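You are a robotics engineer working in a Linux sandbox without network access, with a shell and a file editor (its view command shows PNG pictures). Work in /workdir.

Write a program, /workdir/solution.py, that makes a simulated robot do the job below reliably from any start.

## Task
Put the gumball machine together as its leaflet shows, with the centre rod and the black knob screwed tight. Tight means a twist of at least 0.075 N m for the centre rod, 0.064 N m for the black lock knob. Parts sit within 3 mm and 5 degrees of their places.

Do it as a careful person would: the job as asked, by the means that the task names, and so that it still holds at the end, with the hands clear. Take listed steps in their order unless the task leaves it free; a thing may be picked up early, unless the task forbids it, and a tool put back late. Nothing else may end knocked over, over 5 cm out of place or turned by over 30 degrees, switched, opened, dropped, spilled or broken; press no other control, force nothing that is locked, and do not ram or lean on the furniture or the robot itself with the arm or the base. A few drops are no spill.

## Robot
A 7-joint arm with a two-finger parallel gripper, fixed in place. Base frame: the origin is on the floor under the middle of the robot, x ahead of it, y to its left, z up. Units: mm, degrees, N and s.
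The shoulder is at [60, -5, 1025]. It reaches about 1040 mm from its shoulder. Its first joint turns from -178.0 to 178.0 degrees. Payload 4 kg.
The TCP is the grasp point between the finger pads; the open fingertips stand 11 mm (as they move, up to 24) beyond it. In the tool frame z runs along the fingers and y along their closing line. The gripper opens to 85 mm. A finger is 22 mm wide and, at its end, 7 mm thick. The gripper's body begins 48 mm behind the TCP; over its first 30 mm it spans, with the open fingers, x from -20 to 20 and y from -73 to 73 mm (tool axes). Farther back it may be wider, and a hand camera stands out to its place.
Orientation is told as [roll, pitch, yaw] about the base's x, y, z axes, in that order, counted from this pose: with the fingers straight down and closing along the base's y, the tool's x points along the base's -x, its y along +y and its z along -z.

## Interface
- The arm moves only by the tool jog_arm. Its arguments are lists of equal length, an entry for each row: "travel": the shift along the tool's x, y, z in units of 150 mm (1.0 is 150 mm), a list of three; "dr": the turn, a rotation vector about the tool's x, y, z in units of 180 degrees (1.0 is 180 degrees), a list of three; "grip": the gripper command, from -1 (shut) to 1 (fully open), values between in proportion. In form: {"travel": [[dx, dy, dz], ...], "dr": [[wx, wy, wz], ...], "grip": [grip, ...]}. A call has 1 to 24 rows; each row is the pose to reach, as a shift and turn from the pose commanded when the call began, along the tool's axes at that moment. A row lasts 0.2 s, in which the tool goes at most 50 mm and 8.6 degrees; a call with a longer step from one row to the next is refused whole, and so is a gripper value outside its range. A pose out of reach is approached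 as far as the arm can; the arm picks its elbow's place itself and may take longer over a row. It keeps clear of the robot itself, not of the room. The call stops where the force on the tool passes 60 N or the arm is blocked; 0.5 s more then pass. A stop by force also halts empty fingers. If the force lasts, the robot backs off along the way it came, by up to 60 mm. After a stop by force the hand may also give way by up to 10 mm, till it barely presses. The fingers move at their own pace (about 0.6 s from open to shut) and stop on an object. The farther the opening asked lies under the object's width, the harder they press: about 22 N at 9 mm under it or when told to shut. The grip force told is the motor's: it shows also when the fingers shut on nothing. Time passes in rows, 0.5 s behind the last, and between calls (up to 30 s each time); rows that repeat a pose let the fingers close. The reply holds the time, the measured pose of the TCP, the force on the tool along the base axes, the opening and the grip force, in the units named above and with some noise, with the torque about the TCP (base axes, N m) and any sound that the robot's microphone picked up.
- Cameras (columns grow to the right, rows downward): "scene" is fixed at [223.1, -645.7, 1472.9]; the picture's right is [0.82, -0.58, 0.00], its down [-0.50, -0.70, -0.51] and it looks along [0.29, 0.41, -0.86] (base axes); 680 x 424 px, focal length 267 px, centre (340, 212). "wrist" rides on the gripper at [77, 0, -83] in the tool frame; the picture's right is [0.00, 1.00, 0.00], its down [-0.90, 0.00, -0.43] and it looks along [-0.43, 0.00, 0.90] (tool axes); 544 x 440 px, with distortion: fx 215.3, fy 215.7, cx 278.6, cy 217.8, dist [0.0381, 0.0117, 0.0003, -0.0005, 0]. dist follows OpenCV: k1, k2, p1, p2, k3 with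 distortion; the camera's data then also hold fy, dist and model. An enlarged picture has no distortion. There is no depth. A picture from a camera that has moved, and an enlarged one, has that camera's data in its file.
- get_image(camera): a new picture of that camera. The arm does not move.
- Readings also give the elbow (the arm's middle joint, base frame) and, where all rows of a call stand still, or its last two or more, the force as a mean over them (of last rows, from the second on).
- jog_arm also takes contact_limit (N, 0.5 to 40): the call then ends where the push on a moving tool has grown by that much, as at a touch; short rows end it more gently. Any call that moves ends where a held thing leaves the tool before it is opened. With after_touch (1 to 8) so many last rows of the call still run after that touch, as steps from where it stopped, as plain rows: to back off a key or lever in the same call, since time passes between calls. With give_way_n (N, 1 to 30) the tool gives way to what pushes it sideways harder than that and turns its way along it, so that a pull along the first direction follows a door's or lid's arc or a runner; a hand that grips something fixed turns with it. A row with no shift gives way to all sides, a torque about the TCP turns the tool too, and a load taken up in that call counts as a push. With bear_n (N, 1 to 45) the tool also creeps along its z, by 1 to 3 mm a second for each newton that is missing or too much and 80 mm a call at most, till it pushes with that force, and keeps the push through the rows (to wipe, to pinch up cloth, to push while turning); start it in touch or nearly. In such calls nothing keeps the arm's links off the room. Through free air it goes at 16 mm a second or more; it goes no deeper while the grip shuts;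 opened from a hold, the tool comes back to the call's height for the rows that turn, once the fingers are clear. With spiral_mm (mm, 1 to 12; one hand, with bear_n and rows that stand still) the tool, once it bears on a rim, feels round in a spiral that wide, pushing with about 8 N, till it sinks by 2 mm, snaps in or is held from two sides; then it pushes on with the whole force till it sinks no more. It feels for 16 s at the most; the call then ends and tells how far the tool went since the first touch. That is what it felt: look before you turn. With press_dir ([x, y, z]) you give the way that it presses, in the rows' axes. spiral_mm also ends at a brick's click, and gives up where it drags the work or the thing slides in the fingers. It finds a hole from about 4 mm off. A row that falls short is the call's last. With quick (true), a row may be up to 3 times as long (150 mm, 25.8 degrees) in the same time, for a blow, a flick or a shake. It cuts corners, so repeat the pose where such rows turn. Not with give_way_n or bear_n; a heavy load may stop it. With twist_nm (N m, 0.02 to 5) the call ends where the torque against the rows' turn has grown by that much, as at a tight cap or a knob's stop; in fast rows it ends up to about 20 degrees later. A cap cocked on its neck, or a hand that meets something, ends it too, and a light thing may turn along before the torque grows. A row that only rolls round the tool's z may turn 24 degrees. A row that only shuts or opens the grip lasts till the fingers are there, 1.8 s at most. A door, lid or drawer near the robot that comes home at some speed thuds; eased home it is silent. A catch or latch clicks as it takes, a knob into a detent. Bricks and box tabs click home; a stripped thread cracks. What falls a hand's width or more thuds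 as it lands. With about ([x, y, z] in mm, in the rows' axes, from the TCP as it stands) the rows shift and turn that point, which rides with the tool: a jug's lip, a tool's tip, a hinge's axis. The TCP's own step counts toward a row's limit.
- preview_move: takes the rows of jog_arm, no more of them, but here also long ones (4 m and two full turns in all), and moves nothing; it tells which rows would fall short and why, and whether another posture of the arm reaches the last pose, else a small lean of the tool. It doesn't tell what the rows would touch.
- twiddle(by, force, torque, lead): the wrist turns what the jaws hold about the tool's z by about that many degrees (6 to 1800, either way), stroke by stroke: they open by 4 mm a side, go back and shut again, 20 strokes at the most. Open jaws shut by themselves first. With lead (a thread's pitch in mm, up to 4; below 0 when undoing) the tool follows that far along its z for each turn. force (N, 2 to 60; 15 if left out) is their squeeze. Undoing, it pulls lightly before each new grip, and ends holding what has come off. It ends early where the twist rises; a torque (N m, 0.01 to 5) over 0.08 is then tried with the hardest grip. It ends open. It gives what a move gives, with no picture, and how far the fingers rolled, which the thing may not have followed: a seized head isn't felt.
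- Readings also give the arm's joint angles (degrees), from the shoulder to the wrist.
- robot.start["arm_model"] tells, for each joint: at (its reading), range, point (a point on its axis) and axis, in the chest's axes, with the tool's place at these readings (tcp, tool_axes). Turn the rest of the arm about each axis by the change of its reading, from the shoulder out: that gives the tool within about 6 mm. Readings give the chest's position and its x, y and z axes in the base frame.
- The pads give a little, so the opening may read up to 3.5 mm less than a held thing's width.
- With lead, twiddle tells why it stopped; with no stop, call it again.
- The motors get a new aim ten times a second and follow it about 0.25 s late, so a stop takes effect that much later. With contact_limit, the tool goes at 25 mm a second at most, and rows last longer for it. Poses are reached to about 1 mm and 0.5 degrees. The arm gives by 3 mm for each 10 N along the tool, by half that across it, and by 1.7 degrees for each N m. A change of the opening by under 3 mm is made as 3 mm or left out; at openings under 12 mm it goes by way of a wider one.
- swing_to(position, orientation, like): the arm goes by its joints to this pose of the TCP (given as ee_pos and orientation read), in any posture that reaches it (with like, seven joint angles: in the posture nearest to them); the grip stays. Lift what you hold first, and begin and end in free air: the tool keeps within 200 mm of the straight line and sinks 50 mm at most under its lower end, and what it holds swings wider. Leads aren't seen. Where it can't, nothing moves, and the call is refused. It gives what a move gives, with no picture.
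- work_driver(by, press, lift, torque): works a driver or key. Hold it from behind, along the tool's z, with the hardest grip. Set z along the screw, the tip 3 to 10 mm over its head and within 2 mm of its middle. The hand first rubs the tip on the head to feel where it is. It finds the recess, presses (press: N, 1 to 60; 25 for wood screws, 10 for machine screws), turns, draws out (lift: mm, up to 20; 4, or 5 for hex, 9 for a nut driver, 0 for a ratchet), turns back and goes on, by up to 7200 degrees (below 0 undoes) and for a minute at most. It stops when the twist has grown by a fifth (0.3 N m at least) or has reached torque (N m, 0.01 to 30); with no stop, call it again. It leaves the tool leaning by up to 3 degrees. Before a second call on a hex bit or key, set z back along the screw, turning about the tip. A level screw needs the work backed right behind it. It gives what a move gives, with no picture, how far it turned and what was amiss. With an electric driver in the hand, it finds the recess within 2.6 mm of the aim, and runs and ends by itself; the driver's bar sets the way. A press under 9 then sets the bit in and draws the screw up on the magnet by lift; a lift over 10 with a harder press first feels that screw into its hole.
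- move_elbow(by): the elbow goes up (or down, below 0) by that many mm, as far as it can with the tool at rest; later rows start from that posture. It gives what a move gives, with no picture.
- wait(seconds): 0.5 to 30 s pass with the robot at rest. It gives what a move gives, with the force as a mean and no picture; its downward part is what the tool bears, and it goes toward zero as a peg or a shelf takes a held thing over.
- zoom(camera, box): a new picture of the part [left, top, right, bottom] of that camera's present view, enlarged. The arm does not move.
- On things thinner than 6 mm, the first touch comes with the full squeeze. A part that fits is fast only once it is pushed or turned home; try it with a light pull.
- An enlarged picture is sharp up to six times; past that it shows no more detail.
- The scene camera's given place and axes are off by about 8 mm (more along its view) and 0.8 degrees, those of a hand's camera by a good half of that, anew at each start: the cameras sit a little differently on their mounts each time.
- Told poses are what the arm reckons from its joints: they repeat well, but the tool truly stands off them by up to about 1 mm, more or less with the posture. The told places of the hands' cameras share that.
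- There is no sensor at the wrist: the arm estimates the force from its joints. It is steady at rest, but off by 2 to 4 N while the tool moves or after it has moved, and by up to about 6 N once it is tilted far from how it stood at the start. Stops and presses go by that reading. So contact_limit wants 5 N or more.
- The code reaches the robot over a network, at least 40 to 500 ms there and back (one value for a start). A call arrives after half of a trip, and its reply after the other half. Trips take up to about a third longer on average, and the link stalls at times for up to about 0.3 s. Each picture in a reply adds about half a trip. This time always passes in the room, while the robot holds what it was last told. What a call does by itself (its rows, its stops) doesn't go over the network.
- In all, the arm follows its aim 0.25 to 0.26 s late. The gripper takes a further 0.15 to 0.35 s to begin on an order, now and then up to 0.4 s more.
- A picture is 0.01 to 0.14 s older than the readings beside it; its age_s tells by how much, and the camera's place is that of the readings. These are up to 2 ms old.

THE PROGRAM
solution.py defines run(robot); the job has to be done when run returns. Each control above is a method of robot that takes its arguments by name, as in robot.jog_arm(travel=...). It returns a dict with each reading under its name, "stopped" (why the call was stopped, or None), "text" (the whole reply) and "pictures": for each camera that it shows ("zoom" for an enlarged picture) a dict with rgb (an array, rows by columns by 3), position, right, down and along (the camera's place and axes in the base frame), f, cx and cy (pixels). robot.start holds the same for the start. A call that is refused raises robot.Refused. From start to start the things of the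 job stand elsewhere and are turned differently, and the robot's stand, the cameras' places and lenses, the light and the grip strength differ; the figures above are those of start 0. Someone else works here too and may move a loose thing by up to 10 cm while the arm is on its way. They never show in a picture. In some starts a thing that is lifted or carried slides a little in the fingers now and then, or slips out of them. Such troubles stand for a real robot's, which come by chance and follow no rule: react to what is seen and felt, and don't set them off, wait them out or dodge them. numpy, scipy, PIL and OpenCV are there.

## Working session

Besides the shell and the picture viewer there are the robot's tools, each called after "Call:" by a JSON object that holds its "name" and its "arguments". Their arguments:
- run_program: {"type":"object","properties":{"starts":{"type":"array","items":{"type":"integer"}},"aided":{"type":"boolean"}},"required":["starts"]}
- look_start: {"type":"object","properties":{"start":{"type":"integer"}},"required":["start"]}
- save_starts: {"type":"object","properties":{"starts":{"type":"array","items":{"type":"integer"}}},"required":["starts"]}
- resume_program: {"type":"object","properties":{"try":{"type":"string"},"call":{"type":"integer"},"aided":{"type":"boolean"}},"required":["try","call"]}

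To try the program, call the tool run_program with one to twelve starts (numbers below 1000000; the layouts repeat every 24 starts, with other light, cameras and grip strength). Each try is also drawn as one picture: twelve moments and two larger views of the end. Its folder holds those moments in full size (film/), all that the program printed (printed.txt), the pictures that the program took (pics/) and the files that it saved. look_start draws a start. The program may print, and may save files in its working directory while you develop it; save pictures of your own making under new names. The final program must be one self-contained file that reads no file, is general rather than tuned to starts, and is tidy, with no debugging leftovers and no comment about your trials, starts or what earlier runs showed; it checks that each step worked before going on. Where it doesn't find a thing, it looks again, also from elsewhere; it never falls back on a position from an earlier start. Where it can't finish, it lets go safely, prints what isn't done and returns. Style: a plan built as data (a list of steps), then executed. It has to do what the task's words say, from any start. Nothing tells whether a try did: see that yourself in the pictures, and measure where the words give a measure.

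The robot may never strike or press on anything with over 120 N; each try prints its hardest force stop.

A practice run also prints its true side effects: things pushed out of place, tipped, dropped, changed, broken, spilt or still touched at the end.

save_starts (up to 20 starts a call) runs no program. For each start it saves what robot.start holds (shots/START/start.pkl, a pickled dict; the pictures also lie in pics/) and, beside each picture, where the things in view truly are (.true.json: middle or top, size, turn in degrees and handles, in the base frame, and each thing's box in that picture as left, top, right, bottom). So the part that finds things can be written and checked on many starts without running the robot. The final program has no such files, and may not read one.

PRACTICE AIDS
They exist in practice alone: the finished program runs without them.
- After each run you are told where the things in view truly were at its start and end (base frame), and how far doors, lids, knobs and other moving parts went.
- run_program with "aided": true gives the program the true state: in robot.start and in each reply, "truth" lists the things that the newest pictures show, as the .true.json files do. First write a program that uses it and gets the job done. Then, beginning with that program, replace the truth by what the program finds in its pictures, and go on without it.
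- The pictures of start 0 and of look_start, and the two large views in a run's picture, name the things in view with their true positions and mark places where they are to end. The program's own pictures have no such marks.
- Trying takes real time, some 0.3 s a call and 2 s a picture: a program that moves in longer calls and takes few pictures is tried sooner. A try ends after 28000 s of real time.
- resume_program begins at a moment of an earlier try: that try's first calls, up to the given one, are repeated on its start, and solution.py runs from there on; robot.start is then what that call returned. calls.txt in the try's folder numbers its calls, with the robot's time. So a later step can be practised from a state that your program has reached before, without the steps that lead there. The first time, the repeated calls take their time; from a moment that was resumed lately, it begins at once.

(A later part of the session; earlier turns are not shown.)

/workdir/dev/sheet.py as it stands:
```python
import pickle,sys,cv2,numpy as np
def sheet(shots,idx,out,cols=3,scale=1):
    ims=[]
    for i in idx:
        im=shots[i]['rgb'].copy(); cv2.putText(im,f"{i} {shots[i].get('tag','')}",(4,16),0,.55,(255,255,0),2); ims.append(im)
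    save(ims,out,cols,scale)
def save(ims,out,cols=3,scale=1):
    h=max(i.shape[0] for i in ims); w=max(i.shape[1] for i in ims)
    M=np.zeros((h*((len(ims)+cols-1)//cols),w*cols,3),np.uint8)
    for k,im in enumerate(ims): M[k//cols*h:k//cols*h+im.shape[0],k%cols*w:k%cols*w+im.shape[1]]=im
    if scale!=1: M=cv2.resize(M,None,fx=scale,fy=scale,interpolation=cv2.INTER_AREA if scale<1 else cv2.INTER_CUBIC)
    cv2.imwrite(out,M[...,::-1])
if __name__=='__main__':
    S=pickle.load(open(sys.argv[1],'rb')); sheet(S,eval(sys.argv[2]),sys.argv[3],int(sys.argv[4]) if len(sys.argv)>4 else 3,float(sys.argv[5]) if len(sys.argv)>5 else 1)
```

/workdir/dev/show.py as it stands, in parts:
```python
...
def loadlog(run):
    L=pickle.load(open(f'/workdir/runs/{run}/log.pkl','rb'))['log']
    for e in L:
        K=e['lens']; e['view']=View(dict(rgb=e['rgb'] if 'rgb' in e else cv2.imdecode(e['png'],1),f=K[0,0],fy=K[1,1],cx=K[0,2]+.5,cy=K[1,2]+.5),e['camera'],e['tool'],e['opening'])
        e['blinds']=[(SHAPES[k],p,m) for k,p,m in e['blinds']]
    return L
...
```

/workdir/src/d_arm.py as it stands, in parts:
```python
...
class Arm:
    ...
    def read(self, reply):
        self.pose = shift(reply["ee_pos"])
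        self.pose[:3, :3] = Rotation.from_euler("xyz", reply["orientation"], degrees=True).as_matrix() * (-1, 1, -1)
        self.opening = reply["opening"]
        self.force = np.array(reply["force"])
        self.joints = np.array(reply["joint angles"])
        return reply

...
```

```bash
cd /workdir; cat src/g_plans.py src/h_looking.py
```

```text
# -------------------------------------------------------------------------------- planning

@dataclass
class Step:
    part: str
    seat: tuple             # its place in the body's frame
    entry: float            # the height over that place at which it meets the machine
    onto: str = "body"      # the thing that it is lined up with
    twist: float = 0.0      # N m at which it counts as tight, if it is screwed on


PLAN = [
    Step("chute", (0, -48.6, 12), 82.5),
    Step("coin mechanism", (0, -48.6, 47), 47.5),
    Step("hopper", (0, 0, 95), 34),
    Step("dosing wheel", (0, 0, 99), 30),
    Step("brush plate", (0, 0, 109), 20),
    Step("centre rod", (0, 0, 119.3), 9.7, twist=0.075),
    Step("globe", (0, 0, 111.5), 135, onto="hopper"),
    Step("lid", (0, 0, 209.3), 37, onto="centre rod"),
    Step("knob", (0, 0, 236.6), 9.7, onto="centre rod", twist=0.064),
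]
OVER_ENTRY = 10
CLEAR_OF_RIMS = 10
PITCH = 1.25


def step_for(part):
    return next(step for step in PLAN if step.part == part)


@dataclass
class Move:
    cost: float
    grasp: Grasp
    stops: list             # the poses that the part is taken to
    ghosts: list            # what must have room for it


def awkwardness(*poses):
    """How near poses come to the limits of the arm; infinite beyond them."""
    if not all(map(reachable, poses)):
        return np.inf
    return max((roll_of(pose) / 120) ** 2 + (max(length(wrist_of(pose)) - 690, 0) / 25) ** 2 for pose in poses)


def cheapest(moves, surcharge):
    """The move that costs least with its surcharge, which is worked out only as far as needed."""
    best = None
    for move in sorted(moves, key=lambda move: move.cost):
        if move.cost >= (best.cost if best else np.inf):
            break
        move.cost += surcharge(move)
        if move.cost < (best.cost if best else np.inf):
            best = move
    return best


class Planner:
    """Works out how things can be moved in a room."""

    def __init__(self, room):
        self.room = room
        self.failed = []        # poses at which the fingers met something unforeseen

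    def movable(self):
        return [name for name in PLAINEST_FIRST
                if name in self.room.things and name not in (*self.room.machine, "centre rod")]

    def in_the_way(self, move, name):
        return [other for other in self.movable() if other != name
                and min(ghost.room_to(self.room.things[other], AMPLE) for ghost in move.ghosts) < TIGHT]

    def taking(self, name, pose, grasps, yielding):
        """The moves that take hold of a thing at a pose, the cheapest first."""
        room, shape = self.room, SHAPES[name]
        moves = []
        for grasp in grasps:
            rise = grasp.rise(shape)
            cost = grasp.drawback + awkwardness(*grasp.ends(pose, rise))
            gaps = [gap_between(pose @ grasp.hand, failed) for failed in self.failed]
            if cost < np.inf and not any(distance < 12 and angle < 20 for distance, angle in gaps):
                ghosts = grasp.ghosts(pose, rise)
                cost += room.crowding(ghosts, [name, *room.machine * int(room.on_machine(pose))], yielding)
                moves.append(Move(cost, grasp, [], ghosts))
        return sorted((move for move in moves if move.cost < np.inf), key=lambda move: move.cost)

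    def leaving(self, name, takes, goals, rise, ignored, yielding=()):
        """The best move that goes on from one of some takes to one of some goals."""
        def surcharge(move):
            ghosts = [*move.grasp.ghosts(move.stops[0], rise), Thing(SHAPES[name], move.stops[0])]
            move.ghosts = move.ghosts + ghosts
            return self.room.crowding(ghosts, [name, *ignored], yielding)

        return cheapest((Move(take.cost + awkwardness(*take.grasp.ends(goal, rise)), take.grasp, [goal], take.ghosts)
                         for take in takes for goal in goals), surcharge)

    def seating(self, step, takes, body=None, yielding=()):
        """The best move that goes on from one of some takes to the part's seat."""
        body = self.room.things["body"].pose if body is None else body
        seats = [body @ standing(step.seat, spin) for spin in range(0, 360, SHAPES[step.part].period or 15)]
        return self.leaving(step.part, [take for take in takes if take.grasp.seats], seats,
                            step.entry + OVER_ENTRY, self.room.machine, yielding)

    def fetching(self, step, pose, yielding=()):
        """The best move that takes a part from a pose to its seat."""
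        return self.seating(step, self.taking(step.part, pose, GRASPS[step.part], yielding), yielding=yielding)

    def spots(self, name, keep_clear):
        """Poses on the trays at which a part has room and is easy to take, the best first."""
        room, shape = self.room, SHAPES[name]
        near = place_of(room.things["body"].pose)
        places = room.tray_floors(10, shape.high[0] + 6)
        bare = [length(room.clutter - place).min(initial=99) - shape.high[0] for place in places]
        costs = length(places - near) / 100 + abs(length((places - SHOULDER)[:, :2]) - 580) / 60 - np.minimum(bare, 25) / 5
        for index in np.argsort(costs):
            pose = standing(places[index], bearing(places[index] - SHOULDER) - 90) @ shift(-shape.centre * (1, 1, 0))
            thing = Thing(shape, pose)
            if bare[index] > 4 and all(thing.room_to(other, 25) > 20
                                       for other in [*room.others(name, *TRAYS), *keep_clear]):
                yield pose

    def parking(self, name, takes, keep_clear=()):
        """A move that goes on from one of some takes to a free spot, from which the part can be seated."""
        shape = SHAPES[name]
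        for spot in islice(self.spots(name, keep_clear), 40):
            for yaws in ([0], [-40, 40], [-80, 80]) if shape.period == 360 else [range(0, 360, 30)]:
                goals = [turn(Z * yaw, apply(spot, shape.centre)) @ spot for yaw in yaws]
                move = self.leaving(name, takes[:12], goals, HOVER + shape.high[2], ())
                if move and any(take.grasp.seats for take in self.taking(name, move.stops[0], GRASPS[name], ())):
                    return move
        return None

    def workability(self, body):
        """What the first and the last step cost with the body at a pose."""
        cost = 0.0
        for step in (PLAN[-1], PLAN[0]):
            takes = [Move(grasp.drawback, grasp, [], []) for grasp in GRASPS[step.part][:3]]
            move = self.seating(step, takes, body, self.movable())
            if move is None:
                return np.inf
            cost += move.cost - 9 * len(self.in_the_way(move, step.part))
        return cost

    def shoving(self):
        """The best move that slides and turns the body to where it can be worked on."""
        room = self.room
        body = room.things["body"]
        takes = self.taking("body", body.pose, GRASPS["body"], self.movable())

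        def sweep(start, offset, spin):
            shares = np.linspace(0, 1, int(max(length(offset) / 15, abs(spin) / 9)) + 2)
            return [shift(offset * share) @ start @ turn(Z * spin * share) for share in shares]

        def surcharge(move):
            slid, goal = move.stops
            poses = sweep(body.pose, place_of(slid - body.pose), 0)
            cost = room.crowding([Thing(body.shape, pose) for pose in (goal, slid)], ["body", *self.movable()])
            cost += self.workability(goal) if cost < np.inf else 0
            if cost == np.inf:
                return cost
            spin = wrap(yaw_of(goal) - yaw_of(slid))
            turning = sweep(slid, 0 * Z, spin)
            if room.crowding([Thing(body.shape, pose) for pose in turning], ["body", *self.movable()]) > 2:
                turning = [raised(pose, CLEAR_OF_RIMS) for pose in turning]
                cost += 3 + max(length((place_of(slid) - SHOULDER)[:2]) - 590, 0) / 5
            move.stops = [slid, *turning, goal]
            move.grasp = min((take.grasp for take in takes),
                             key=lambda grasp: awkwardness(*(pose @ grasp.hand for pose in (body.pose, *turning[::3], goal))))
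            move.ghosts = [Thing(body.shape, pose) for pose in poses[1:] + turning]
            move.ghosts += [Thing(hand_shape(30), pose @ move.grasp.hand) for pose in poses + turning]
            return cost + room.crowding(move.ghosts, ["body"], self.movable())

        moves = []
        for offset in np.mgrid[-130:131:10, -130:131:10, 0:1].reshape(3, -1).T if takes else ():
            slid = shift(offset) @ body.pose
            square = wrap(bearing(place_of(slid) - SHOULDER) - 90 - yaw_of(slid))
            for spin in {0, *(15 * round(wrap(square + aside) / 15) for aside in range(-45, 46, 15))}:
                cost = length(offset) / 40 + abs(spin) / 120 + abs(wrap(spin - square)) / 60
                moves.append(Move(cost, None, [slid, slid @ turn(Z * spin)], []))
        return cheapest(moves, surcharge)


# --------------------------------------------------------------------------------- looking

@dataclass
class Load(Thing):
    """A part in the fingers; its pose is in the hand's frame."""
    name: str
    grasp: Grasp


class Looker:
    """Takes the hand about the room and keeps track of where things are."""

    def __init__(self, robot):
        self.arm = Arm(robot)
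        self.room = Room()
        self.load = None

    def movers(self):
        hand = Thing(hand_shape(round(self.arm.opening)), np.eye(4))
        return [hand, self.load] if self.load else [hand]

    def travel(self, *goals):
        """Goes to the first of some poses that can be reached without touching anything."""
        if length(place_of(goals[0] - self.arm.pose)) > 50:
            self.straighten()
        self.go_to(goals)

    def go_to(self, goals):
        for goal in goals:
            if reachable(goal) and self.room.clearance(self.movers(), goal, 16) > TIGHT:
                route = self.room.route(self.arm.pose, goal, self.movers())
                if route:
                    return self.arm.move(*route, stride=25 if self.load else 40)
        raise Setback("no free way was found")

    def straighten(self, anyway=False):
        """Brings the arm back to its elbow-up posture; a wrist that has folded over is swung back, high up."""
        arm = self.arm
        if anyway or arm.folded_over():
            say("STRAIGHTEN", arm.joints)  # DEV
            self.go_to([drawn_in(raised(arm.pose, self.room.table + height - arm.pose[2, 3])) for height in (400, 340)])
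            arm.swing(home(bearing(place_of(arm.pose) - SHOULDER)))
        arm.raise_elbow()

    def held(self):
        return self.load and Thing(self.load.shape, self.arm.pose @ self.load.pose)

    def view(self, point, width):
        view = self.arm.view(point, width)
        view.load = self.held()
        return view

    def look(self, point, width, distance, aside=0, tilt=8, slant=0):
        """Takes the camera over a point, or as near as there is room for, and pictures its surroundings."""
        facing = bearing(point - SHOULDER) + aside
        self.travel(*(self.arm.vantage(point, distance + farther, facing + spin, tilt, slant)
                      for farther in (0, 30, 60, 100, 150, 200) for spin in (0, 40, -40)))
        return self.view(point, width)

    def look_twice(self, thing, width, aside=0):
        """Pictures a thing from the left and from the right, the nearer side first."""
        side = np.sign(np.cross(thing.middle - SHOULDER, place_of(self.arm.pose) - thing.middle)[2]) or 1
        return [self.look(thing.middle, width, 200, aside, 15, slant) for slant in (22 * side, -22 * side)]

    def body_guesses(self):
        """Places at which the scene camera seems to show the body, and then others in its view."""
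        rest = shift(Z * self.room.table)
        for _ in range(2):
            picture = self.arm.robot.get_image(camera="scene")["pictures"]["scene"]
            scene = View(picture, camera_pose(picture))
            yield from (place_of(pose) for _, pose in scan(SHAPES["body"], rest, scene, count=2))
        for place in scene.onto_level(scene.size * [(0.5, 0.5), (0.35, 0.5), (0.65, 0.5), (0.5, 0.3)], rest[2, 3]):
            if 350 < length((place - SHOULDER)[:2]) < 900:
                yield place

    def find_body(self):
        shape = SHAPES["body"]
        for place in self.body_guesses():
            self.arm.swing(home(bearing(place - SHOULDER)))
            view = self.look(place + Z * 94, 330, 300)
            found = max((fit(shape, pose, [view], (10, 10, 30, 0, 0, 6)) for _, pose in scan(shape, shift(place), view)),
                        key=lambda found: found.support)
            log("body", "body", found, found.pose, view)  # DEV
            if found.support > shape.faint:
                self.room.things["body"] = Thing(shape, found.pose)
                return
        raise Setback("the body was not found")

    def calibrate(self):
        """Measures the body, the table's height and the camera's place on the hand together."""
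        body, arm = self.room.things["body"], self.arm
        views = [self.look(apply(body.pose, Z * 100), 150, distance, aside, tilt) for distance, aside, tilt in
                 ((200, 0, 0), (200, -95, 0), (210, -55, 35), (230, 0, 30), (210, 55, 35), (200, 95, 0))]
        poses = [fit(body.shape, body.pose, [view], (12, 12, 12, 0, 0, 4), give=(12, 12, 12, 1, 1, 4)).pose
                 for view in views]
        front = max((0, 90, 180, 270), key=lambda yaw: sum(judge(body.shape, pose @ turn(Z * yaw), [view]).support
                                                           for pose, view in zip(poses, views)))
        poses = [pose @ turn(Z * front) for pose in poses]
        poses[0] = standing(place_of(poses[0]), yaw_of(poses[0]))
        for _ in range(2):
            arm.mount, body.pose, error = calibrate(body.shape, poses, views, arm.mount)
            poses = [fit(body.shape, body.pose, [view], (1.5, 1.5, 1.5, 0, 0, 1)).pose for view in views]
        if error > 1.2:
            raise Setback("the pictures of the body do not agree")
        self.room.table = body.pose[2, 3]

    def find_furnishings(self):
        centre = place_of(self.room.things["body"].pose)
        outward = toward(bearing(centre - SHOULDER))
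        for aside in (0, 40, -40):
            missing = [name for name in FURNISHINGS if name not in self.room.things]
            views = [self.look(centre + outward * out, 2000, 420, aside, tilt)
                     for out, tilt in ((60, 28), (-60, 12)) if missing]
            for name in missing:
                self.room.locate(name, views)

    def overviews(self):
        """Sets of views that cover the trays and what lies between them, and then more of the table."""
        trays = self.room.trays()
        if len(trays) == 2:
            along = trays[0].pose[:3, 1]
            spots = [tray.middle + along * step for tray in trays for step in (-75, 75)]
            spots += [np.mean(spots, 0) + along * step for step in (-130, 130)]
            yield [self.look(spot, 320, 330) for spot in sorted(spots, key=lambda spot: bearing(spot - SHOULDER))]
        outward = bearing(self.room.things["body"].middle - SHOULDER)
        floor = np.array([*SHOULDER[:2], self.room.table])
        for angle in (0, -20, 20, -40, 40):
            yield [self.look(floor + toward(outward + angle) * out, 320, 330, 25, 15) for out in (420, 590, 760)]

    def survey(self, names):
        """Searches the table for parts until all are found."""
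        room = self.room
        for round_, views in enumerate(self.overviews()):
            names = [name for name in names if not room.locate(name, views)]
            if round_ == 0:
                room.note_clutter(views)
                for name in set(TRAYS) & set(room.things):
                    room.things[name].pose = room.refit(name, room.things[name].pose, views, 2).pose
            if not names:
                return
        raise Setback(f"not found: {', '.join(names)}")

    def sight(self, name, views, spread):
        """Measures a part anew; tells whether it is still there."""
        thing = self.room.things[name]
        found = self.room.refit(name, thing.pose, views, spread)
        log("sight", name, found, thing.pose, *views, blinds=self.room.blinds(name))  # DEV
        if found.support < thing.shape.faint:
            self.room.lose(name)
            return False
        thing.pose = found.pose
        return True

    def find(self, name):
        """Makes sure where a part is: at its known place, near that, or anywhere."""
        room, width = self.room, SHAPES[name].radius + 120

        def confirmed():
            return name in room.things and self.sight(name, self.look_twice(room.things[name], width), 6)

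        def searches():
            if name in room.lost:
                near = np.array([*room.lost[name][:2], room.table])
                yield [self.look(near, 380, 340, 0, 12, slant) for slant in (15, -15)]
            yield from self.overviews()

        if not confirmed() and not any(room.locate(name, views) and confirmed() for views in searches()):
            raise Setback(f"the {name} was not found")

    def measure_machine(self):
        """Finds, from three sides, which way the machine faces; tells whether it is near its known place."""
        room = self.room
        body, blinds = room.things["body"], room.blinds("body")
        views = [self.look(apply(body.pose, Z * 80), 200, 240, aside, tilt)
                 for aside, tilt in ((-60, 28), (0, 15), (60, 28))]
        pose = best_turned(body.shape, body.pose, views, 3, blinds)
        fits = [fit(body.shape, pose @ turn(Z * yaw), views, (5, 5, 0, 0, 0, 4), blinds) for yaw in range(0, 360, 90)]
        found = max(fits, key=lambda found: found.support)
        say("fronts", np.array([each.support * 100 for each in fits]))  # DEV
        log("machine", "body", found, body.pose, *views, blinds=blinds)  # DEV
        if found.support > 0.3:
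            room.move_machine(found.pose)
        return found.support > 0.3

    def find_machine(self):
        """Searches around its known place for the machine, by the hopper once that hides the body."""
        room = self.room
        name = "hopper" if "hopper" in room.machine else "body"
        mark = room.things[name]
        for distance, aside in ((330, 0), (420, 40), (420, -40)):
            view = self.look(apply(room.things["body"].pose, Z * 100), distance + 50, distance, aside)
            fits = [fit(mark.shape, pose, [view], (6, 6, 0, 0, 0, 6 * (name == "body")))
                    for _, pose in scan(mark.shape, mark.pose, view, room.others(*room.machine, *TRAYS))]
            found = max(fits, key=lambda found: found.support)
            log("seek", name, found, mark.pose, view)  # DEV
            if found.support > 0.3:
                room.move_machine(shift(place_of(found.pose - mark.pose)) @ room.things["body"].pose)
                if self.measure_machine():
                    return
        raise Setback("the machine was not found")
```

```bash
cd /workdir; cat src/i_handling.py src/j_assembly.py; cat dev/ed.py dev/st.py dev/show.py
```

```text
# -------------------------------------------------------------------------------- handling

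class Handler(Looker):
    """Takes hold of things and puts them down."""

    def __init__(self, robot):
        super().__init__(robot)
        self.planner = Planner(self.room)

    def close_view(self, thing):
        return self.view(thing.middle, thing.shape.radius + 100)

    def take(self, name, grasp):
        """Closes the fingers on a thing, after a last look at it."""
        arm, thing = self.arm, self.room.things[name]
        rise = grasp.rise(thing.shape)
        arm.open_to(grasp.opening)
        self.travel(grasp.over(thing.pose, rise))
        if name == "body":
            self.line_up("body", Z * 129, 20)
        elif not self.sight(name, [self.close_view(thing)], 3):
            raise Setback(f"the {name} is not where it was")
        goal = thing.pose @ grasp.hand
        arm.trim(grasp.over(thing.pose, rise - HOVER + 6))
        blocked = arm.feel(goal, 3) and arm.pose[2, 3] > goal[2, 3] + 1.5
        if not blocked:
            arm.open_to(0)
        say("closed", arm.opening - grasp.width, "off", place_of(arm.pose) - place_of(goal), blocked)  # DEV
        if blocked or abs(arm.opening - grasp.width) > 3:
            self.planner.failed.append(goal)
            arm.open_to(grasp.opening)
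            arm.feel(grasp.over(thing.pose, rise), 5, limit=15)
            raise Setback(f"the fingers did not get hold of the {name}")

    def pick(self, name, grasp):
        self.take(name, grasp)
        part = self.room.things.pop(name)
        self.load = Load(part.shape, inverse(self.arm.pose) @ part.pose, name, grasp)
        if self.room.on_machine(part.pose):
            self.lift_off(step_for(name))
        else:
            self.arm.move(raised(self.arm.pose, 30), stride=6)
        self.check_load()

    def lift_off(self, step):
        """Takes the held part back off the machine, without lifting the machine."""
        arm, start = self.arm, self.arm.pose
        for _ in range(3 * bool(step.twist)):
            arm.twiddle(by=-1800, force=40, lead=-PITCH)
            if self.holds():
                break
        top = self.room.things["body"].pose[2, 3] + step.seat[2] + step.entry + OVER_ENTRY
        if arm.feel(raised(arm.pose, max(top - self.held().pose[2, 3], 10)), 3, limit=9):
            arm.move(shift(place_of(start - arm.pose)) @ arm.pose, stride=3)
            self.let_go()
            raise Setback(f"the {step.part} is stuck")

    def holds(self):
        return abs(self.arm.opening - self.load.grasp.width) < 3.5

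    def check_load(self):
        """Measures how the part sits in the fingers; tells how far it has slid."""
        arm, load, part = self.arm, self.load, self.held()
        view = self.close_view(part)
        for spread in ((3, 1.5, 3, 2, 4, 3), (10, 2, 10, 4, 15, 6)):
            found = fit(load.shape, part.pose, [view], spread, axes=arm.pose @ shift(Z * 18),
                        give=(3, 3, 3, 0.3, 0.3, 0.3), trust=1.15)
            log("held", load.name, found, part.pose, view)  # DEV
            if self.holds() and found.support > load.shape.faint:
                load.pose = inverse(arm.pose) @ found.pose
                return length(self.held().middle - part.middle)
        raise Setback(f"the {load.name} is not in the fingers as it was")

    def let_go(self):
        arm, load = self.arm, self.load
        self.room.things[load.name] = self.held()
        self.load = None
        arm.open_to(load.grasp.opening)
        clear = raised(arm.pose, load.grasp.rise(load.shape) - HOVER + 4)
        arm.move(clear, drawn_in(raised(clear, HOVER)), stride=10)

    def put_down(self, spot):
        load = self.load

        def over(height):
            return raised(spot @ inverse(load.pose), height)

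        self.travel(over(25))
        self.check_load()
        self.arm.trim(over(20))
        self.arm.feel(over(-1.5), 2)
        self.let_go()

    def set_aside(self, name, keep_clear=()):
        """Puts a part, from the table or from the fingers, where it is out of the way and easy to take."""
        planner = self.planner
        if not self.load:
            self.find(name)
            takes = planner.taking(name, self.room.things[name].pose, GRASPS[name], ())
        else:
            takes = [Move(0.0, replace(self.load.grasp, hand=inverse(self.load.pose)), [], [])]
        move = planner.parking(name, takes, keep_clear)
        if move is None:
            raise Setback(f"the {name} cannot be set aside")
        say("aside", name, place_of(move.stops[0]), move.grasp.seats)  # DEV
        if not self.load:
            self.pick(name, move.grasp)
        self.put_down(move.stops[0])
        self.find(name)

    def shove_body(self, move):
        """Slides the body by its post, with a part of its weight taken up, and turns it just off the table."""
        arm, room = self.arm, self.room
        self.take("body", move.grasp)
        in_hand = inverse(arm.pose) @ room.things["body"].pose
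        try:
            slid, *turning, goal = (stop @ inverse(in_hand) for stop in move.stops)
            arm.move(raised(arm.pose, 3), raised(slid, 3), stride=5)
            say("slid", place_of(arm.pose) - place_of(slid), arm.force)  # DEV
            arm.move(*(raised(pose, 8) for pose in (slid, *turning)), stride=3)
            say("shoved", place_of(arm.pose @ in_hand) - place_of(move.stops[-1]), arm.force)  # DEV
        finally:
            rest = arm.pose @ in_hand
            rest = standing([*rest[:2, 3], room.table], yaw_of(rest))
            arm.move(rest @ inverse(in_hand), stride=2)
            arm.open_to(move.grasp.opening)
            room.move_machine(rest)
            arm.move(raised(arm.pose, move.grasp.rise(SHAPES["body"])), stride=10)
        if not self.measure_machine():
            self.find_machine()

    def line_up(self, name, point, reach):
        """Measures, from the edges around a point of it, how far a thing of the machine is off its known place."""
        mark, blinds = self.room.things[name], self.room.blinds(name)
        view = self.view(apply(mark.pose, point), 90 + reach)
        found = fit(mark.shape.around(point, reach), mark.pose, [view], (3, 3, 0, 0, 0, 0), blinds)
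        log("mark", name, found, mark.pose, view, blinds=blinds)  # DEV
        if found.support < 0.33:
            self.find_machine()
            raise Setback("the machine is not where it was")
        return place_of(found.pose) - place_of(mark.pose)

    def recover(self):
        """Brings the hand up into free air, and finds out whether it still holds its load."""
        arm, load = self.arm, self.load
        if load:
            arm.open_to(0)
        if load and not self.holds():
            self.room.lost[load.name] = self.held().middle
            self.load = None
        for _ in range(12):
            if self.room.clearance(self.movers(), arm.pose, 16) > 6 or arm.feel(drawn_in(raised(arm.pose, 15)), 5, limit=15):
                break
        if max(abs(arm.joints[[4, 6]])) > 165:
            self.straighten(anyway=True)


# -------------------------------------------------------------------------------- assembly

ATTEMPTS = 6
NUDGES = ((0, 0), (0, -1.2), (1.2, 0), (-1.2, 0), (0, 1.2))


class Assembler(Handler):
    """Carries out the steps of the plan."""

    def get_bearings(self):
        self.find_body()
        self.calibrate()
        self.find_furnishings()
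        self.survey(PLAINEST_FIRST)

    def station_body(self):
        """Sees to it that the body stands where all of its seats can be reached."""
        for _ in range(5):
            say("workability", self.planner.workability(self.room.things["body"].pose))  # DEV
            if self.planner.workability(self.room.things["body"].pose) < 7:
                return
            move = self.planner.shoving()
            if move is None:
                break
            say("shove", move.cost, place_of(move.stops[-1] - self.room.things["body"].pose), yaw_of(move.stops[-1]), move.stops[1][2, 3] - self.room.table)  # DEV
            if not self.make_way(move, "body"):
                self.shove_body(move)
        raise Setback("there is no room to work on the body")

    def make_way(self, move, name):
        """Sets aside a part that is in the way of a move; tells whether there was one."""
        blockers = self.planner.in_the_way(move, name)
        if blockers:
            self.set_aside(blockers[0], move.ghosts)
        return bool(blockers)

    def fetch(self, step):
        """Picks up a step's part in a way in which it can be seated."""
        self.find(step.part)
        for _ in range(4):
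            yielding = self.planner.movable()
            move = self.planner.fetching(step, self.room.things[step.part].pose, yielding)
            if move is None:
                self.set_aside(step.part)
            elif not self.make_way(move, step.part):
                say("grasp", move.cost, "roll", roll_of(move.ghosts[0].pose), "tilt", 180 - lean_of(move.grasp.hand))  # DEV
                return self.pick(step.part, move.grasp)
        raise Setback(f"there is no way to take the {step.part}")

    def approach(self, step):
        """Brings the part over its seat; gives the seat's pose as it is seen from there."""
        load, things = self.load, self.room.things
        move = self.planner.seating(step, [Move(0.0, replace(load.grasp, hand=inverse(load.pose)), [], [])])
        if move is None:
            self.set_aside(step.part)
            raise Setback(f"the {step.part} cannot be seated as it is held")
        seat, mark = move.stops[0], things[step.onto]
        if step.part in FRONT_PARTS:
            mouth, reach = np.array(step.seat) + Z * step.entry, 45
        else:
            mouth, reach = Z * mark.shape.high[2], 60 if step.onto == "hopper" else 20
            seat[:2, 3] = apply(mark.pose, mouth)[:2]
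        over = raised(seat @ inverse(load.pose), step.entry + OVER_ENTRY)
        back = toward(facing_of(over)) * -(load.shape.high[0] + 12) * (step.part != "globe")
        self.travel(*(shift(back * share + Z * up) @ over for share in (1, 0.5) for up in (0, 25)), over)
        seat = shift(self.line_up(step.onto, mouth, reach)) @ seat
        self.travel(raised(seat @ inverse(load.pose), step.entry + OVER_ENTRY - 3))
        self.check_load()
        return seat

    def lower(self, step, seat):
        """Lowers the part into its seat, or onto its thread, feeling about if it catches."""
        arm, front = self.arm, step.part in FRONT_PARTS

        def over(height):
            funnel = Y * -1.3 * (front and height > step.entry - 4)
            offset = np.array([*nudge, 0]) * (height > step.entry - 4) + funnel + Z * height
            return seat @ shift(offset) @ inverse(self.load.pose)

        def height():
            return self.held().pose[2, 3] - seat[2, 3]

        for nudge in NUDGES:
            arm.trim(over(step.entry + 3))
            for level, stride in ((step.entry - 3, 1.2), (step.entry - 9, 1.5), (4, 4), (-2, 1.2)):
                if level < height() and arm.feel(over(level), stride):
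                    break
            say("down to", height(), "force", arm.force)  # DEV
            if not front:
                self.check_load()
            aside = length((self.held().pose - seat)[:2, 3])
            if (height() < step.entry - 0.8 and aside < 2) if step.twist else height() < 2:
                return
            arm.move(raised(arm.pose, step.entry + 6 - height()), stride=5)
            self.check_load()
        raise Setback(f"the {step.part} catches")

    def screw(self, step, seat):
        """Turns the part home, to twice the twist that is asked for."""
        def height():
            return self.held().pose[2, 3] - seat[2, 3]

        tight = False
        for _ in range(6):
            if not tight and height() > -3:
                tight = self.arm.twiddle(by=1080, force=15, torque=2 * step.twist, lead=PITCH)
        say("screwed", tight, height(), self.arm.joints)  # DEV
        self.arm.unwind()
        if not tight or height() > 3.5:
            self.let_go()
            raise Setback(f"the {step.part} did not come tight in its place")
        self.load.pose = inverse(self.arm.pose) @ seat

    def inspect(self, step):
        """Makes sure that the part rests in its place; the height of one that is screwed on has been felt."""
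        part = self.room.things[step.part]
        aside = np.clip(roll_of(self.arm.pose), -90, 90) * (step.part in FRONT_PARTS)
        for _ in range(2):
            if not self.sight(step.part, self.look_twice(part, part.shape.radius + 100, aside), 2):
                break
            rest = inverse(self.room.things["body"].pose @ shift(step.seat)) @ part.pose
            off = (apply(rest, part.shape.centre) - part.shape.centre)[:2 if step.twist else 3]
            say("rests", apply(rest, part.shape.centre) - part.shape.centre, lean_of(rest), wrap(yaw_of(rest), part.shape.period or 1))  # DEV
            if length(off) < 3.2 and max(lean_of(rest), abs(wrap(yaw_of(rest), part.shape.period or 1))) < 4.5:
                return
            if not self.measure_machine():
                self.find_machine()
        raise Setback(f"the {step.part} does not sit right")

    def assemble(self, step):
        if self.load and self.load.name != step.part:
            self.set_aside(self.load.name)
        if not self.load:
            self.fetch(step)
        seat = self.approach(step)
        self.lower(step, seat)
        if step.twist:
            self.screw(step, seat)
        self.let_go()
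        self.inspect(step)
        self.room.machine.append(step.part)

    def persist(self, action, *arguments):
        """Does something, and tries again after a setback."""
        for attempts_left in reversed(range(ATTEMPTS)):
            try:
                return action(*arguments)
            except Setback:
                say("SETBACK", __import__("sys").exc_info()[1])  # DEV
                self.recover()
                if not attempts_left:
                    raise


def run(robot):
    assembler = Assembler(robot)
    assembler.get_bearings()
    assembler.persist(assembler.station_body)
    for step in PLAN:
        say("==", step.part)  # DEV
        assembler.persist(assembler.assemble, step)
def sub(f,a,b):
    f='/workdir/src/'+[x for x in __import__('os').listdir('/workdir/src') if x.startswith(f)][0] if len(f)==1 else f
    s=open(f).read(); assert s.count(a)==1,(f,s.count(a),a); open(f,'w').write(s.replace(a,b,1))
def between(f,a,b,new):
    f='/workdir/src/'+[x for x in __import__('os').listdir('/workdir/src') if x.startswith(f)][0] if len(f)==1 else f
    s=open(f).read(); i=s.index(a); j=s.index(b,i) if b else len(s); open(f,'w').write(s[:i]+new+s[j:])
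exec(open('/workdir/dev/ld.py').read())
def state(run,call):
    s=pickle.load(open(f'/workdir/runs/{run}/log.pkl','rb'))['states'][call]
    R=Room(); R.table,R.machine,R.clutter=s['table'],s['machine'],s['clutter']
    R.things={k:Thing(SHAPES[k],p) for k,p in s['things'].items()}
    load=s['load'] and Load(SHAPES[s['load'][0]],s['load'][1],s['load'][0],GRASPS[s['load'][0]][s['load'][2]])
    return R,load,s
exec(open('/workdir/dev/ld.py').read())
def loadlog(run):
    L=pickle.load(open(f'/workdir/runs/{run}/log.pkl','rb'))['log']
    for e in L:
        K=e['lens']; e['view']=View(dict(rgb=e['rgb'] if 'rgb' in e else cv2.imdecode(e['png'],1),f=K[0,0],fy=K[1,1],cx=K[0,2]+.5,cy=K[1,2]+.5),e['camera'],e['tool'],e['opening'])
        e['blinds']=[(SHAPES[k],p,m) for k,p,m in e['blinds']]
    return L
if __name__=='__main__' and len(sys.argv)>2:
    L=loadlog(sys.argv[1]); a=[int(x) for x in sys.argv[2].replace('-',',').split(',')]
    sel=[e for e in L if (a[0]<=e['call']<=a[1] if '-' in sys.argv[2] else e['call'] in a)]
    save([overlay(e['view'],[(SHAPES[e['name']],e['pose'])],text=f"{e['call']} {e['kind']} {e['name']}",blinds=e['blinds']) for e in sel],'tmp/a.png',int(sys.argv[3]) if len(sys.argv)>3 else 3)
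```

```bash
cd /workdir; ls runs | tail -20; cat dev/ld.py; dev/L 026_start7 | tail -90
```

```text
020_start8
021_start1
021_start3
021_start4
021_start5
021_start8
022_start8
023_start4
024_start1
025_start1
025_start3
025_start4
025_start5
025_start8
026_start10
026_start11
026_start12
026_start6
026_start7
026_start9
import glob,sys,pickle,time
sys.path.insert(0,'/workdir/dev')
exec(''.join(open(f).read() for f in sorted(glob.glob('/workdir/src/*.py'))))
from sheet import save
np.set_printoptions(suppress=True,precision=2,linewidth=170)
MOUNT0=np.eye(4); MOUNT0[:3,3]=[77,0,-83]; MOUNT0[:3,:3]=np.array([[0,1,0],[-0.9026,0,-0.4305],[-0.4305,0,0.9026]]).T
def oldview(s,mount=MOUNT0,told=False):
    T=np.eye(4);T[:3,:3]=s['R'];T[:3,3]=s['p']
    if told:
        C=np.eye(4);C[:3,:3]=np.array([s['right'],s['down'],s['along']]).T;C[:3,3]=s['position'];T=C@inverse(MOUNT0)
    return View(s,T@mount,T,85)
def overlay(view,items,scale=1,text='',gain=1,blinds=()):
    im=cv2.resize(view.rgb,None,fx=scale,fy=scale,interpolation=cv2.INTER_CUBIC)
    if gain!=1: im=np.clip((im-np.median(im))*gain+110,0,255).astype(np.uint8)
    for shape,pose in items:
        for u in view.project(edges_in_view(shape,pose,view,blinds)[0][:,:3]):
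            cv2.circle(im,tuple((((u+.5)*scale-.5)*16).astype(int)),12,(0,255,255),-1,cv2.LINE_AA,4)
    cv2.putText(im,text,(4,16),0,.55,(255,255,0),2); return im
import json
def truth(n):
    T={}
    for f in glob.glob(f'/workdir/shots/{n}/pics/*true.json'):
        for t in json.load(open(f))['things']: T.setdefault(t['name'].split()[-1],t)
    return T
def loadviews(run,final=True):
    D=pickle.load(open(glob.glob(f'/workdir/runs/{run}/views.pkl')[0],'rb')); out=[]
    for d in D['views']:
        v=View(d['picture'],d['tool']@(D['mount'] if final else d['mount']),d['tool'],d['opening']); v.joints=d['joints']; v.note=d.get('note',''); out.append(v)
    return out,D
[159] sight hoppe sup 0.50 seen 0.86 d [ 0.2 -0.1 -0. ] rot [ 0.1  0.1 -0. ]
[165] closed 0.5 off [-0.2 -0.4  0.1] False
[167] held hoppe sup 0.65 seen 0.74 d [1.1 0.4 0.2] rot [ 0.1 -0.1  0. ]
[169] mark body sup 0.78 seen 1.00 d [ 0.1 -0.1  0. ] rot [-0.  0. -0.]
[171] held hoppe sup 0.57 seen 0.73 d [ 0.   0.1 -0.2] rot [ 0.1 -0.1 -0. ]
[179] down to -0.2 force [ 1.6 -0.7  4.3]
[180] held hoppe sup 0.46 seen 0.74 d [ 0.1 -0.   0.3] rot [0.  0.2 0. ]
[186] sight hoppe sup 0.63 seen 0.94 d [-0.1  0.  -0.3] rot [-0.  -0.1 -0. ]
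[186] rests [-0.3  0.2 -0.1] 0.1 0.0
[186] == dosing wheel
[190] sight dosin sup 0.77 seen 1.00 d [0.1 0.2 1.7] rot [ 0.3 -0.1 -0.1]
[190] grasp 3.5 roll -3.7 tilt 22.0
[193] sight dosin sup 0.68 seen 0.83 d [-0.2  0.1 -0. ] rot [ 0.   0.1 -0. ]
[199] closed 0.4 off [-0.   0.8 -0. ] False
[201] held dosin sup 0.66 seen 0.68 d [ 0.3 -0.   0. ] rot [ 0.2  0.1 -0.1]
[203] mark body sup 0.67 seen 1.00 d [0.1 0.3 0. ] rot [-0. -0. -0.]
[205] held dosin sup 0.62 seen 0.69 d [ 0.1 -0.   0.3] rot [-0.2 -0.1 -0.2]
[213] down to 0.8 force [2.7 0.4 3.4]
[214] held dosin sup 0.60 seen 0.68 d [ 0.  -0.   0.2] rot [ 0.1  0.  -0. ]
[220] sight dosin sup 0.69 seen 0.97 d [-0.   0.1 -0.3] rot [-0.2  0.   0.3]
[220] rests [ 0.3 -0.1  0.7] 0.1 0.0
[220] == brush plate
[224] sight brush sup 0.75 seen 1.00 d [-0.2  0.4 -0.7] rot [-0.5 -0.3 -0.1]
[224] grasp 0.2 roll 16.6 tilt 0.0
[227] sight brush sup 0.69 seen 0.95 d [ 0.  -0.9  0. ] rot [-0.   0.1  0.1]
[233] closed 0.7 off [0.  0.1 0.1] False
[235] held brush sup 0.62 seen 0.77 d [-0.1  0.5 -0.1] rot [ 0.2 -0.1 -0.2]
[237] mark body sup 0.64 seen 1.00 d [ 0.2 -0.1  0. ] rot [ 0. -0. -0.]
[239] held brush sup 0.61 seen 0.77 d [ 0.1  0.  -0.1] rot [0.2 0.  0.7]
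[247] down to 0.7 force [-0.5 -0.2  5.6]
[248] held brush sup 0.62 seen 0.77 d [-0.   0.   0.1] rot [-0.1 -0.1  0.3]
[254] sight brush sup 0.71 seen 1.00 d [ 0.1  0.3 -0.4] rot [-0.1  0.1 -0.3]
[254] rests [-0.2 -0.   0.4] 0.1 -0.3
[254] == centre rod
[258] sight centr sup 0.55 seen 1.00 d [ 0.2 -0.1  0.7] rot [-0. -0.  0.]
[258] grasp 0.0 roll -5.3 tilt 0.0
[261] sight centr sup 0.68 seen 1.00 d [ 0.2 -0.3 -0. ] rot [-0.  -0.1  0. ]
[268] closed -0.4 off [0.1 0.1 0.4] False
[270] held centr sup 0.60 seen 0.81 d [-0.6  1.6 -2.5] rot [-0.6 -0.3  0. ]
[272] mark body sup 0.80 seen 1.00 d [-0.1  0.1  0. ] rot [ 0.  0. -0.]
[274] held centr sup 0.48 seen 0.81 d [-0.1  0.2 -0.1] rot [-0.1  0.  -0. ]
[280] down to 5.3 force [-0.6 -2.9  1.4]
[281] held centr sup 0.50 seen 0.81 d [-0.   0.   0.1] rot [-0.6 -0.2 -0. ]
[282] twiddle 900.0 None 948.6
[283] twiddle 900.0 None 946.1
[284] twiddle 361.0 the twist at the wrist rose to the torque asked for 944.5
[284] screwed True -1.3 [-63.3  48.3  10.3  51.1  -7.9  81.5   1.1]
[290] sight centr sup 0.51 seen 1.00 d [ 0.2  0.1 -0. ] rot [0.1 0.1 0. ]
[290] rests [-0.2 -0.1 -0. ] 0.2 0.0
[290] == globe
[294] sight globe sup 0.34 seen 1.00 d [-0.1 -0.1  2. ] rot [ 0.3 -0.  -0. ]
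[294] grasp 1.5 roll -1.9 tilt 12.0
[297] sight globe sup 0.42 seen 1.00 d [ 0.3 -0.1 -0. ] rot [-0.1 -0.2  0. ]
[303] closed -0.5 off [0.  0.2 0.1] False
[305] held globe sup 0.40 seen 0.94 d [0.3 0.  0.1] rot [0. 0. 0.]
[307] mark hoppe sup 0.40 seen 0.86 d [-0.5 -0.1  0. ] rot [0. 0. 0.]
[309] held globe sup 0.31 seen 0.94 d [-0.  0. -0.] rot [-0.  0. -0.]
[318] down to 0.7 force [ 2.2 -0.4  3.5]
[319] held globe sup 0.30 seen 0.94 d [0. 0. 0.] rot [ 0.1 -0.   0. ]
[325] sight globe sup 0.33 seen 0.98 d [-0.2  0.4 -0.3] rot [0.2 0.2 0. ]
[325] rests [-0.1 -0.8  0.4] 0.2 0.0
[325] == lid
[330] sight lid sup 0.76 seen 1.00 d [ 0.3 -0.2 -0.1] rot [ 0.6 -0.8 -0. ]
[330] grasp 1.5 roll 1.2 tilt 8.0
[333] sight lid sup 0.68 seen 0.91 d [-0.1 -0.2 -0. ] rot [-0.  -0.1 -0. ]
[339] closed -1.2 off [0.2 0.1 0.1] False
[341] held lid sup 0.68 seen 0.76 d [ 0.2  0.4 -0. ] rot [-0.   0.1  0. ]
[343] mark centr sup 0.36 seen 1.00 d [ 0.1 -0.2  0. ] rot [-0. -0.  0.]
[345] held lid sup 0.67 seen 0.76 d [-0.1  0.2 -0.2] rot [0.4 0.4 0. ]
[353] down to 0.1 force [ 1.4 -2.   5.3]
[354] held lid sup 0.57 seen 0.75 d [-0.  0. -0.] rot [-0.  -0.1  0. ]
[360] sight lid sup 0.72 seen 0.94 d [ 0.1 -0.1  0.5] rot [ 0.2  0.2 -0. ]
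[360] rests [-0.3 -0.   0.6] 0.1 -0.2
[360] == knob
[364] sight knob sup 0.65 seen 1.00 d [ 0.4 -0.2  0.7] rot [-0.1  0.2 -0. ]
[364] grasp 0.6 roll -6.3 tilt 0.0
[367] sight knob sup 0.70 seen 1.00 d [ 0.1 -0.5 -0. ] rot [ 0.1  0.3 -0. ]
[373] closed 0.3 off [ 0.6 -0.1  0.8] False
[375] held knob sup 0.63 seen 0.96 d [ 0.2  0.7 -0.8] rot [ 0.9 -0.2 -0. ]
[377] mark centr sup 0.65 seen 0.49 d [-0.4  0.2 -0. ] rot [ 0. -0. -0.]
[379] held knob sup 0.53 seen 0.88 d [-0.  -0.2  0.4] rot [ 0.7  0.2 -0. ]
[385] down to 6.3 force [ 1.4 -0.9  0.7]
[386] held knob sup 0.51 seen 0.88 d [ 0.2 -0.7  1. ] rot [-0.6 -0.4  0. ]
[387] twiddle 890.0 None 1006.7
[388] twiddle 720.0 None 1004.0
[389] twiddle 502.0 the twist at the wrist rose to the torque asked for 1002.7
[389] screwed True -0.5 [-54.4  47.7  32.8  45.4 -21.2  90.4 -97.8]
[396] sight knob sup 0.61 seen 1.00 d [-0.3  0.  -1.2] rot [ 0.3  0.  -0. ]
[396] rests [ 0.2 -0.4 -1.2] 0.3 0.0
---
```

```bash
cd /workdir; rm -f tmp/a.png; cat > tmp/v.py <<'E'
exec(open('/workdir/dev/show.py').read().split("if __name__")[0])
L=loadlog('026_start7')
sel=[e for e in L if e['call'] in (258,261,270,294,330,364)]
ims=[cv2.resize(e['view'].rgb,(480,388)) for e in sel]
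save(ims[:9],'tmp/a.png',3)
E
python3 tmp/v.py; python3 - <<'E'
import json,glob
for f in glob.glob('/workdir/shots/7/pics/*scene*true.json'):
    for t in json.load(open(f))['things']: print({k:v for k,v in t.items() if k!='box'})
E
```

```text
{'name': 'red machine body', 'centre': [300.0, -572.0, 804.0], 'size': [120.0, 126.0, 129.0], 'yaw': -141.0, 'tilt': 0, 'foot_top_z': [740.0, 869.0]}
{'name': 'gumball chute', 'centre': [92.0, -586.0, 761.0], 'size': [60.0, 28.0, 35.0], 'yaw': 53.0, 'tilt': 0, 'foot_top_z': [744.0, 779.0]}
{'name': 'coin mechanism', 'centre': [210.0, -433.0, 762.0], 'size': [60.0, 28.0, 47.0], 'yaw': -158.0, 'tilt': 7, 'foot_top_z': [737.0, 787.0]}
{'name': 'red hopper', 'centre': [384.0, -324.0, 756.0], 'size': [112.0, 112.0, 24.0], 'yaw': -1.0, 'tilt': 0, 'foot_top_z': [744.0, 768.0]}
{'name': 'white dosing wheel', 'centre': [170.0, -817.0, 755.0], 'size': [92.0, 92.0, 22.0], 'yaw': -86.0, 'tilt': 0, 'foot_top_z': [744.0, 766.0]}
{'name': 'silver brush plate', 'centre': [40.0, -695.0, 751.0], 'size': [100.0, 100.0, 15.0], 'yaw': -135.0, 'tilt': 0, 'foot_top_z': [744.0, 759.0]}
{'name': 'clear globe', 'centre': [523.0, -437.0, 796.0], 'size': [122.0, 122.0, 104.0], 'yaw': 173.0, 'tilt': 0, 'foot_top_z': [744.0, 848.0]}
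{'name': 'red globe lid', 'centre': [246.0, -713.0, 758.0], 'size': [70.0, 70.0, 26.0], 'yaw': 180.0, 'tilt': 2, 'foot_top_z': [743.0, 773.0]}
{'name': 'centre rod', 'centre': [402.0, -484.0, 812.0], 'size': [16.0, 16.0, 127.0], 'yaw': -136.0, 'tilt': 0, 'foot_top_z': [748.0, 875.0]}
{'name': 'black lock knob', 'centre': [445.0, -527.0, 753.0], 'size': [29.0, 29.0, 19.0], 'yaw': -59.0, 'tilt': 0, 'foot_top_z': [744.0, 763.0]}
```

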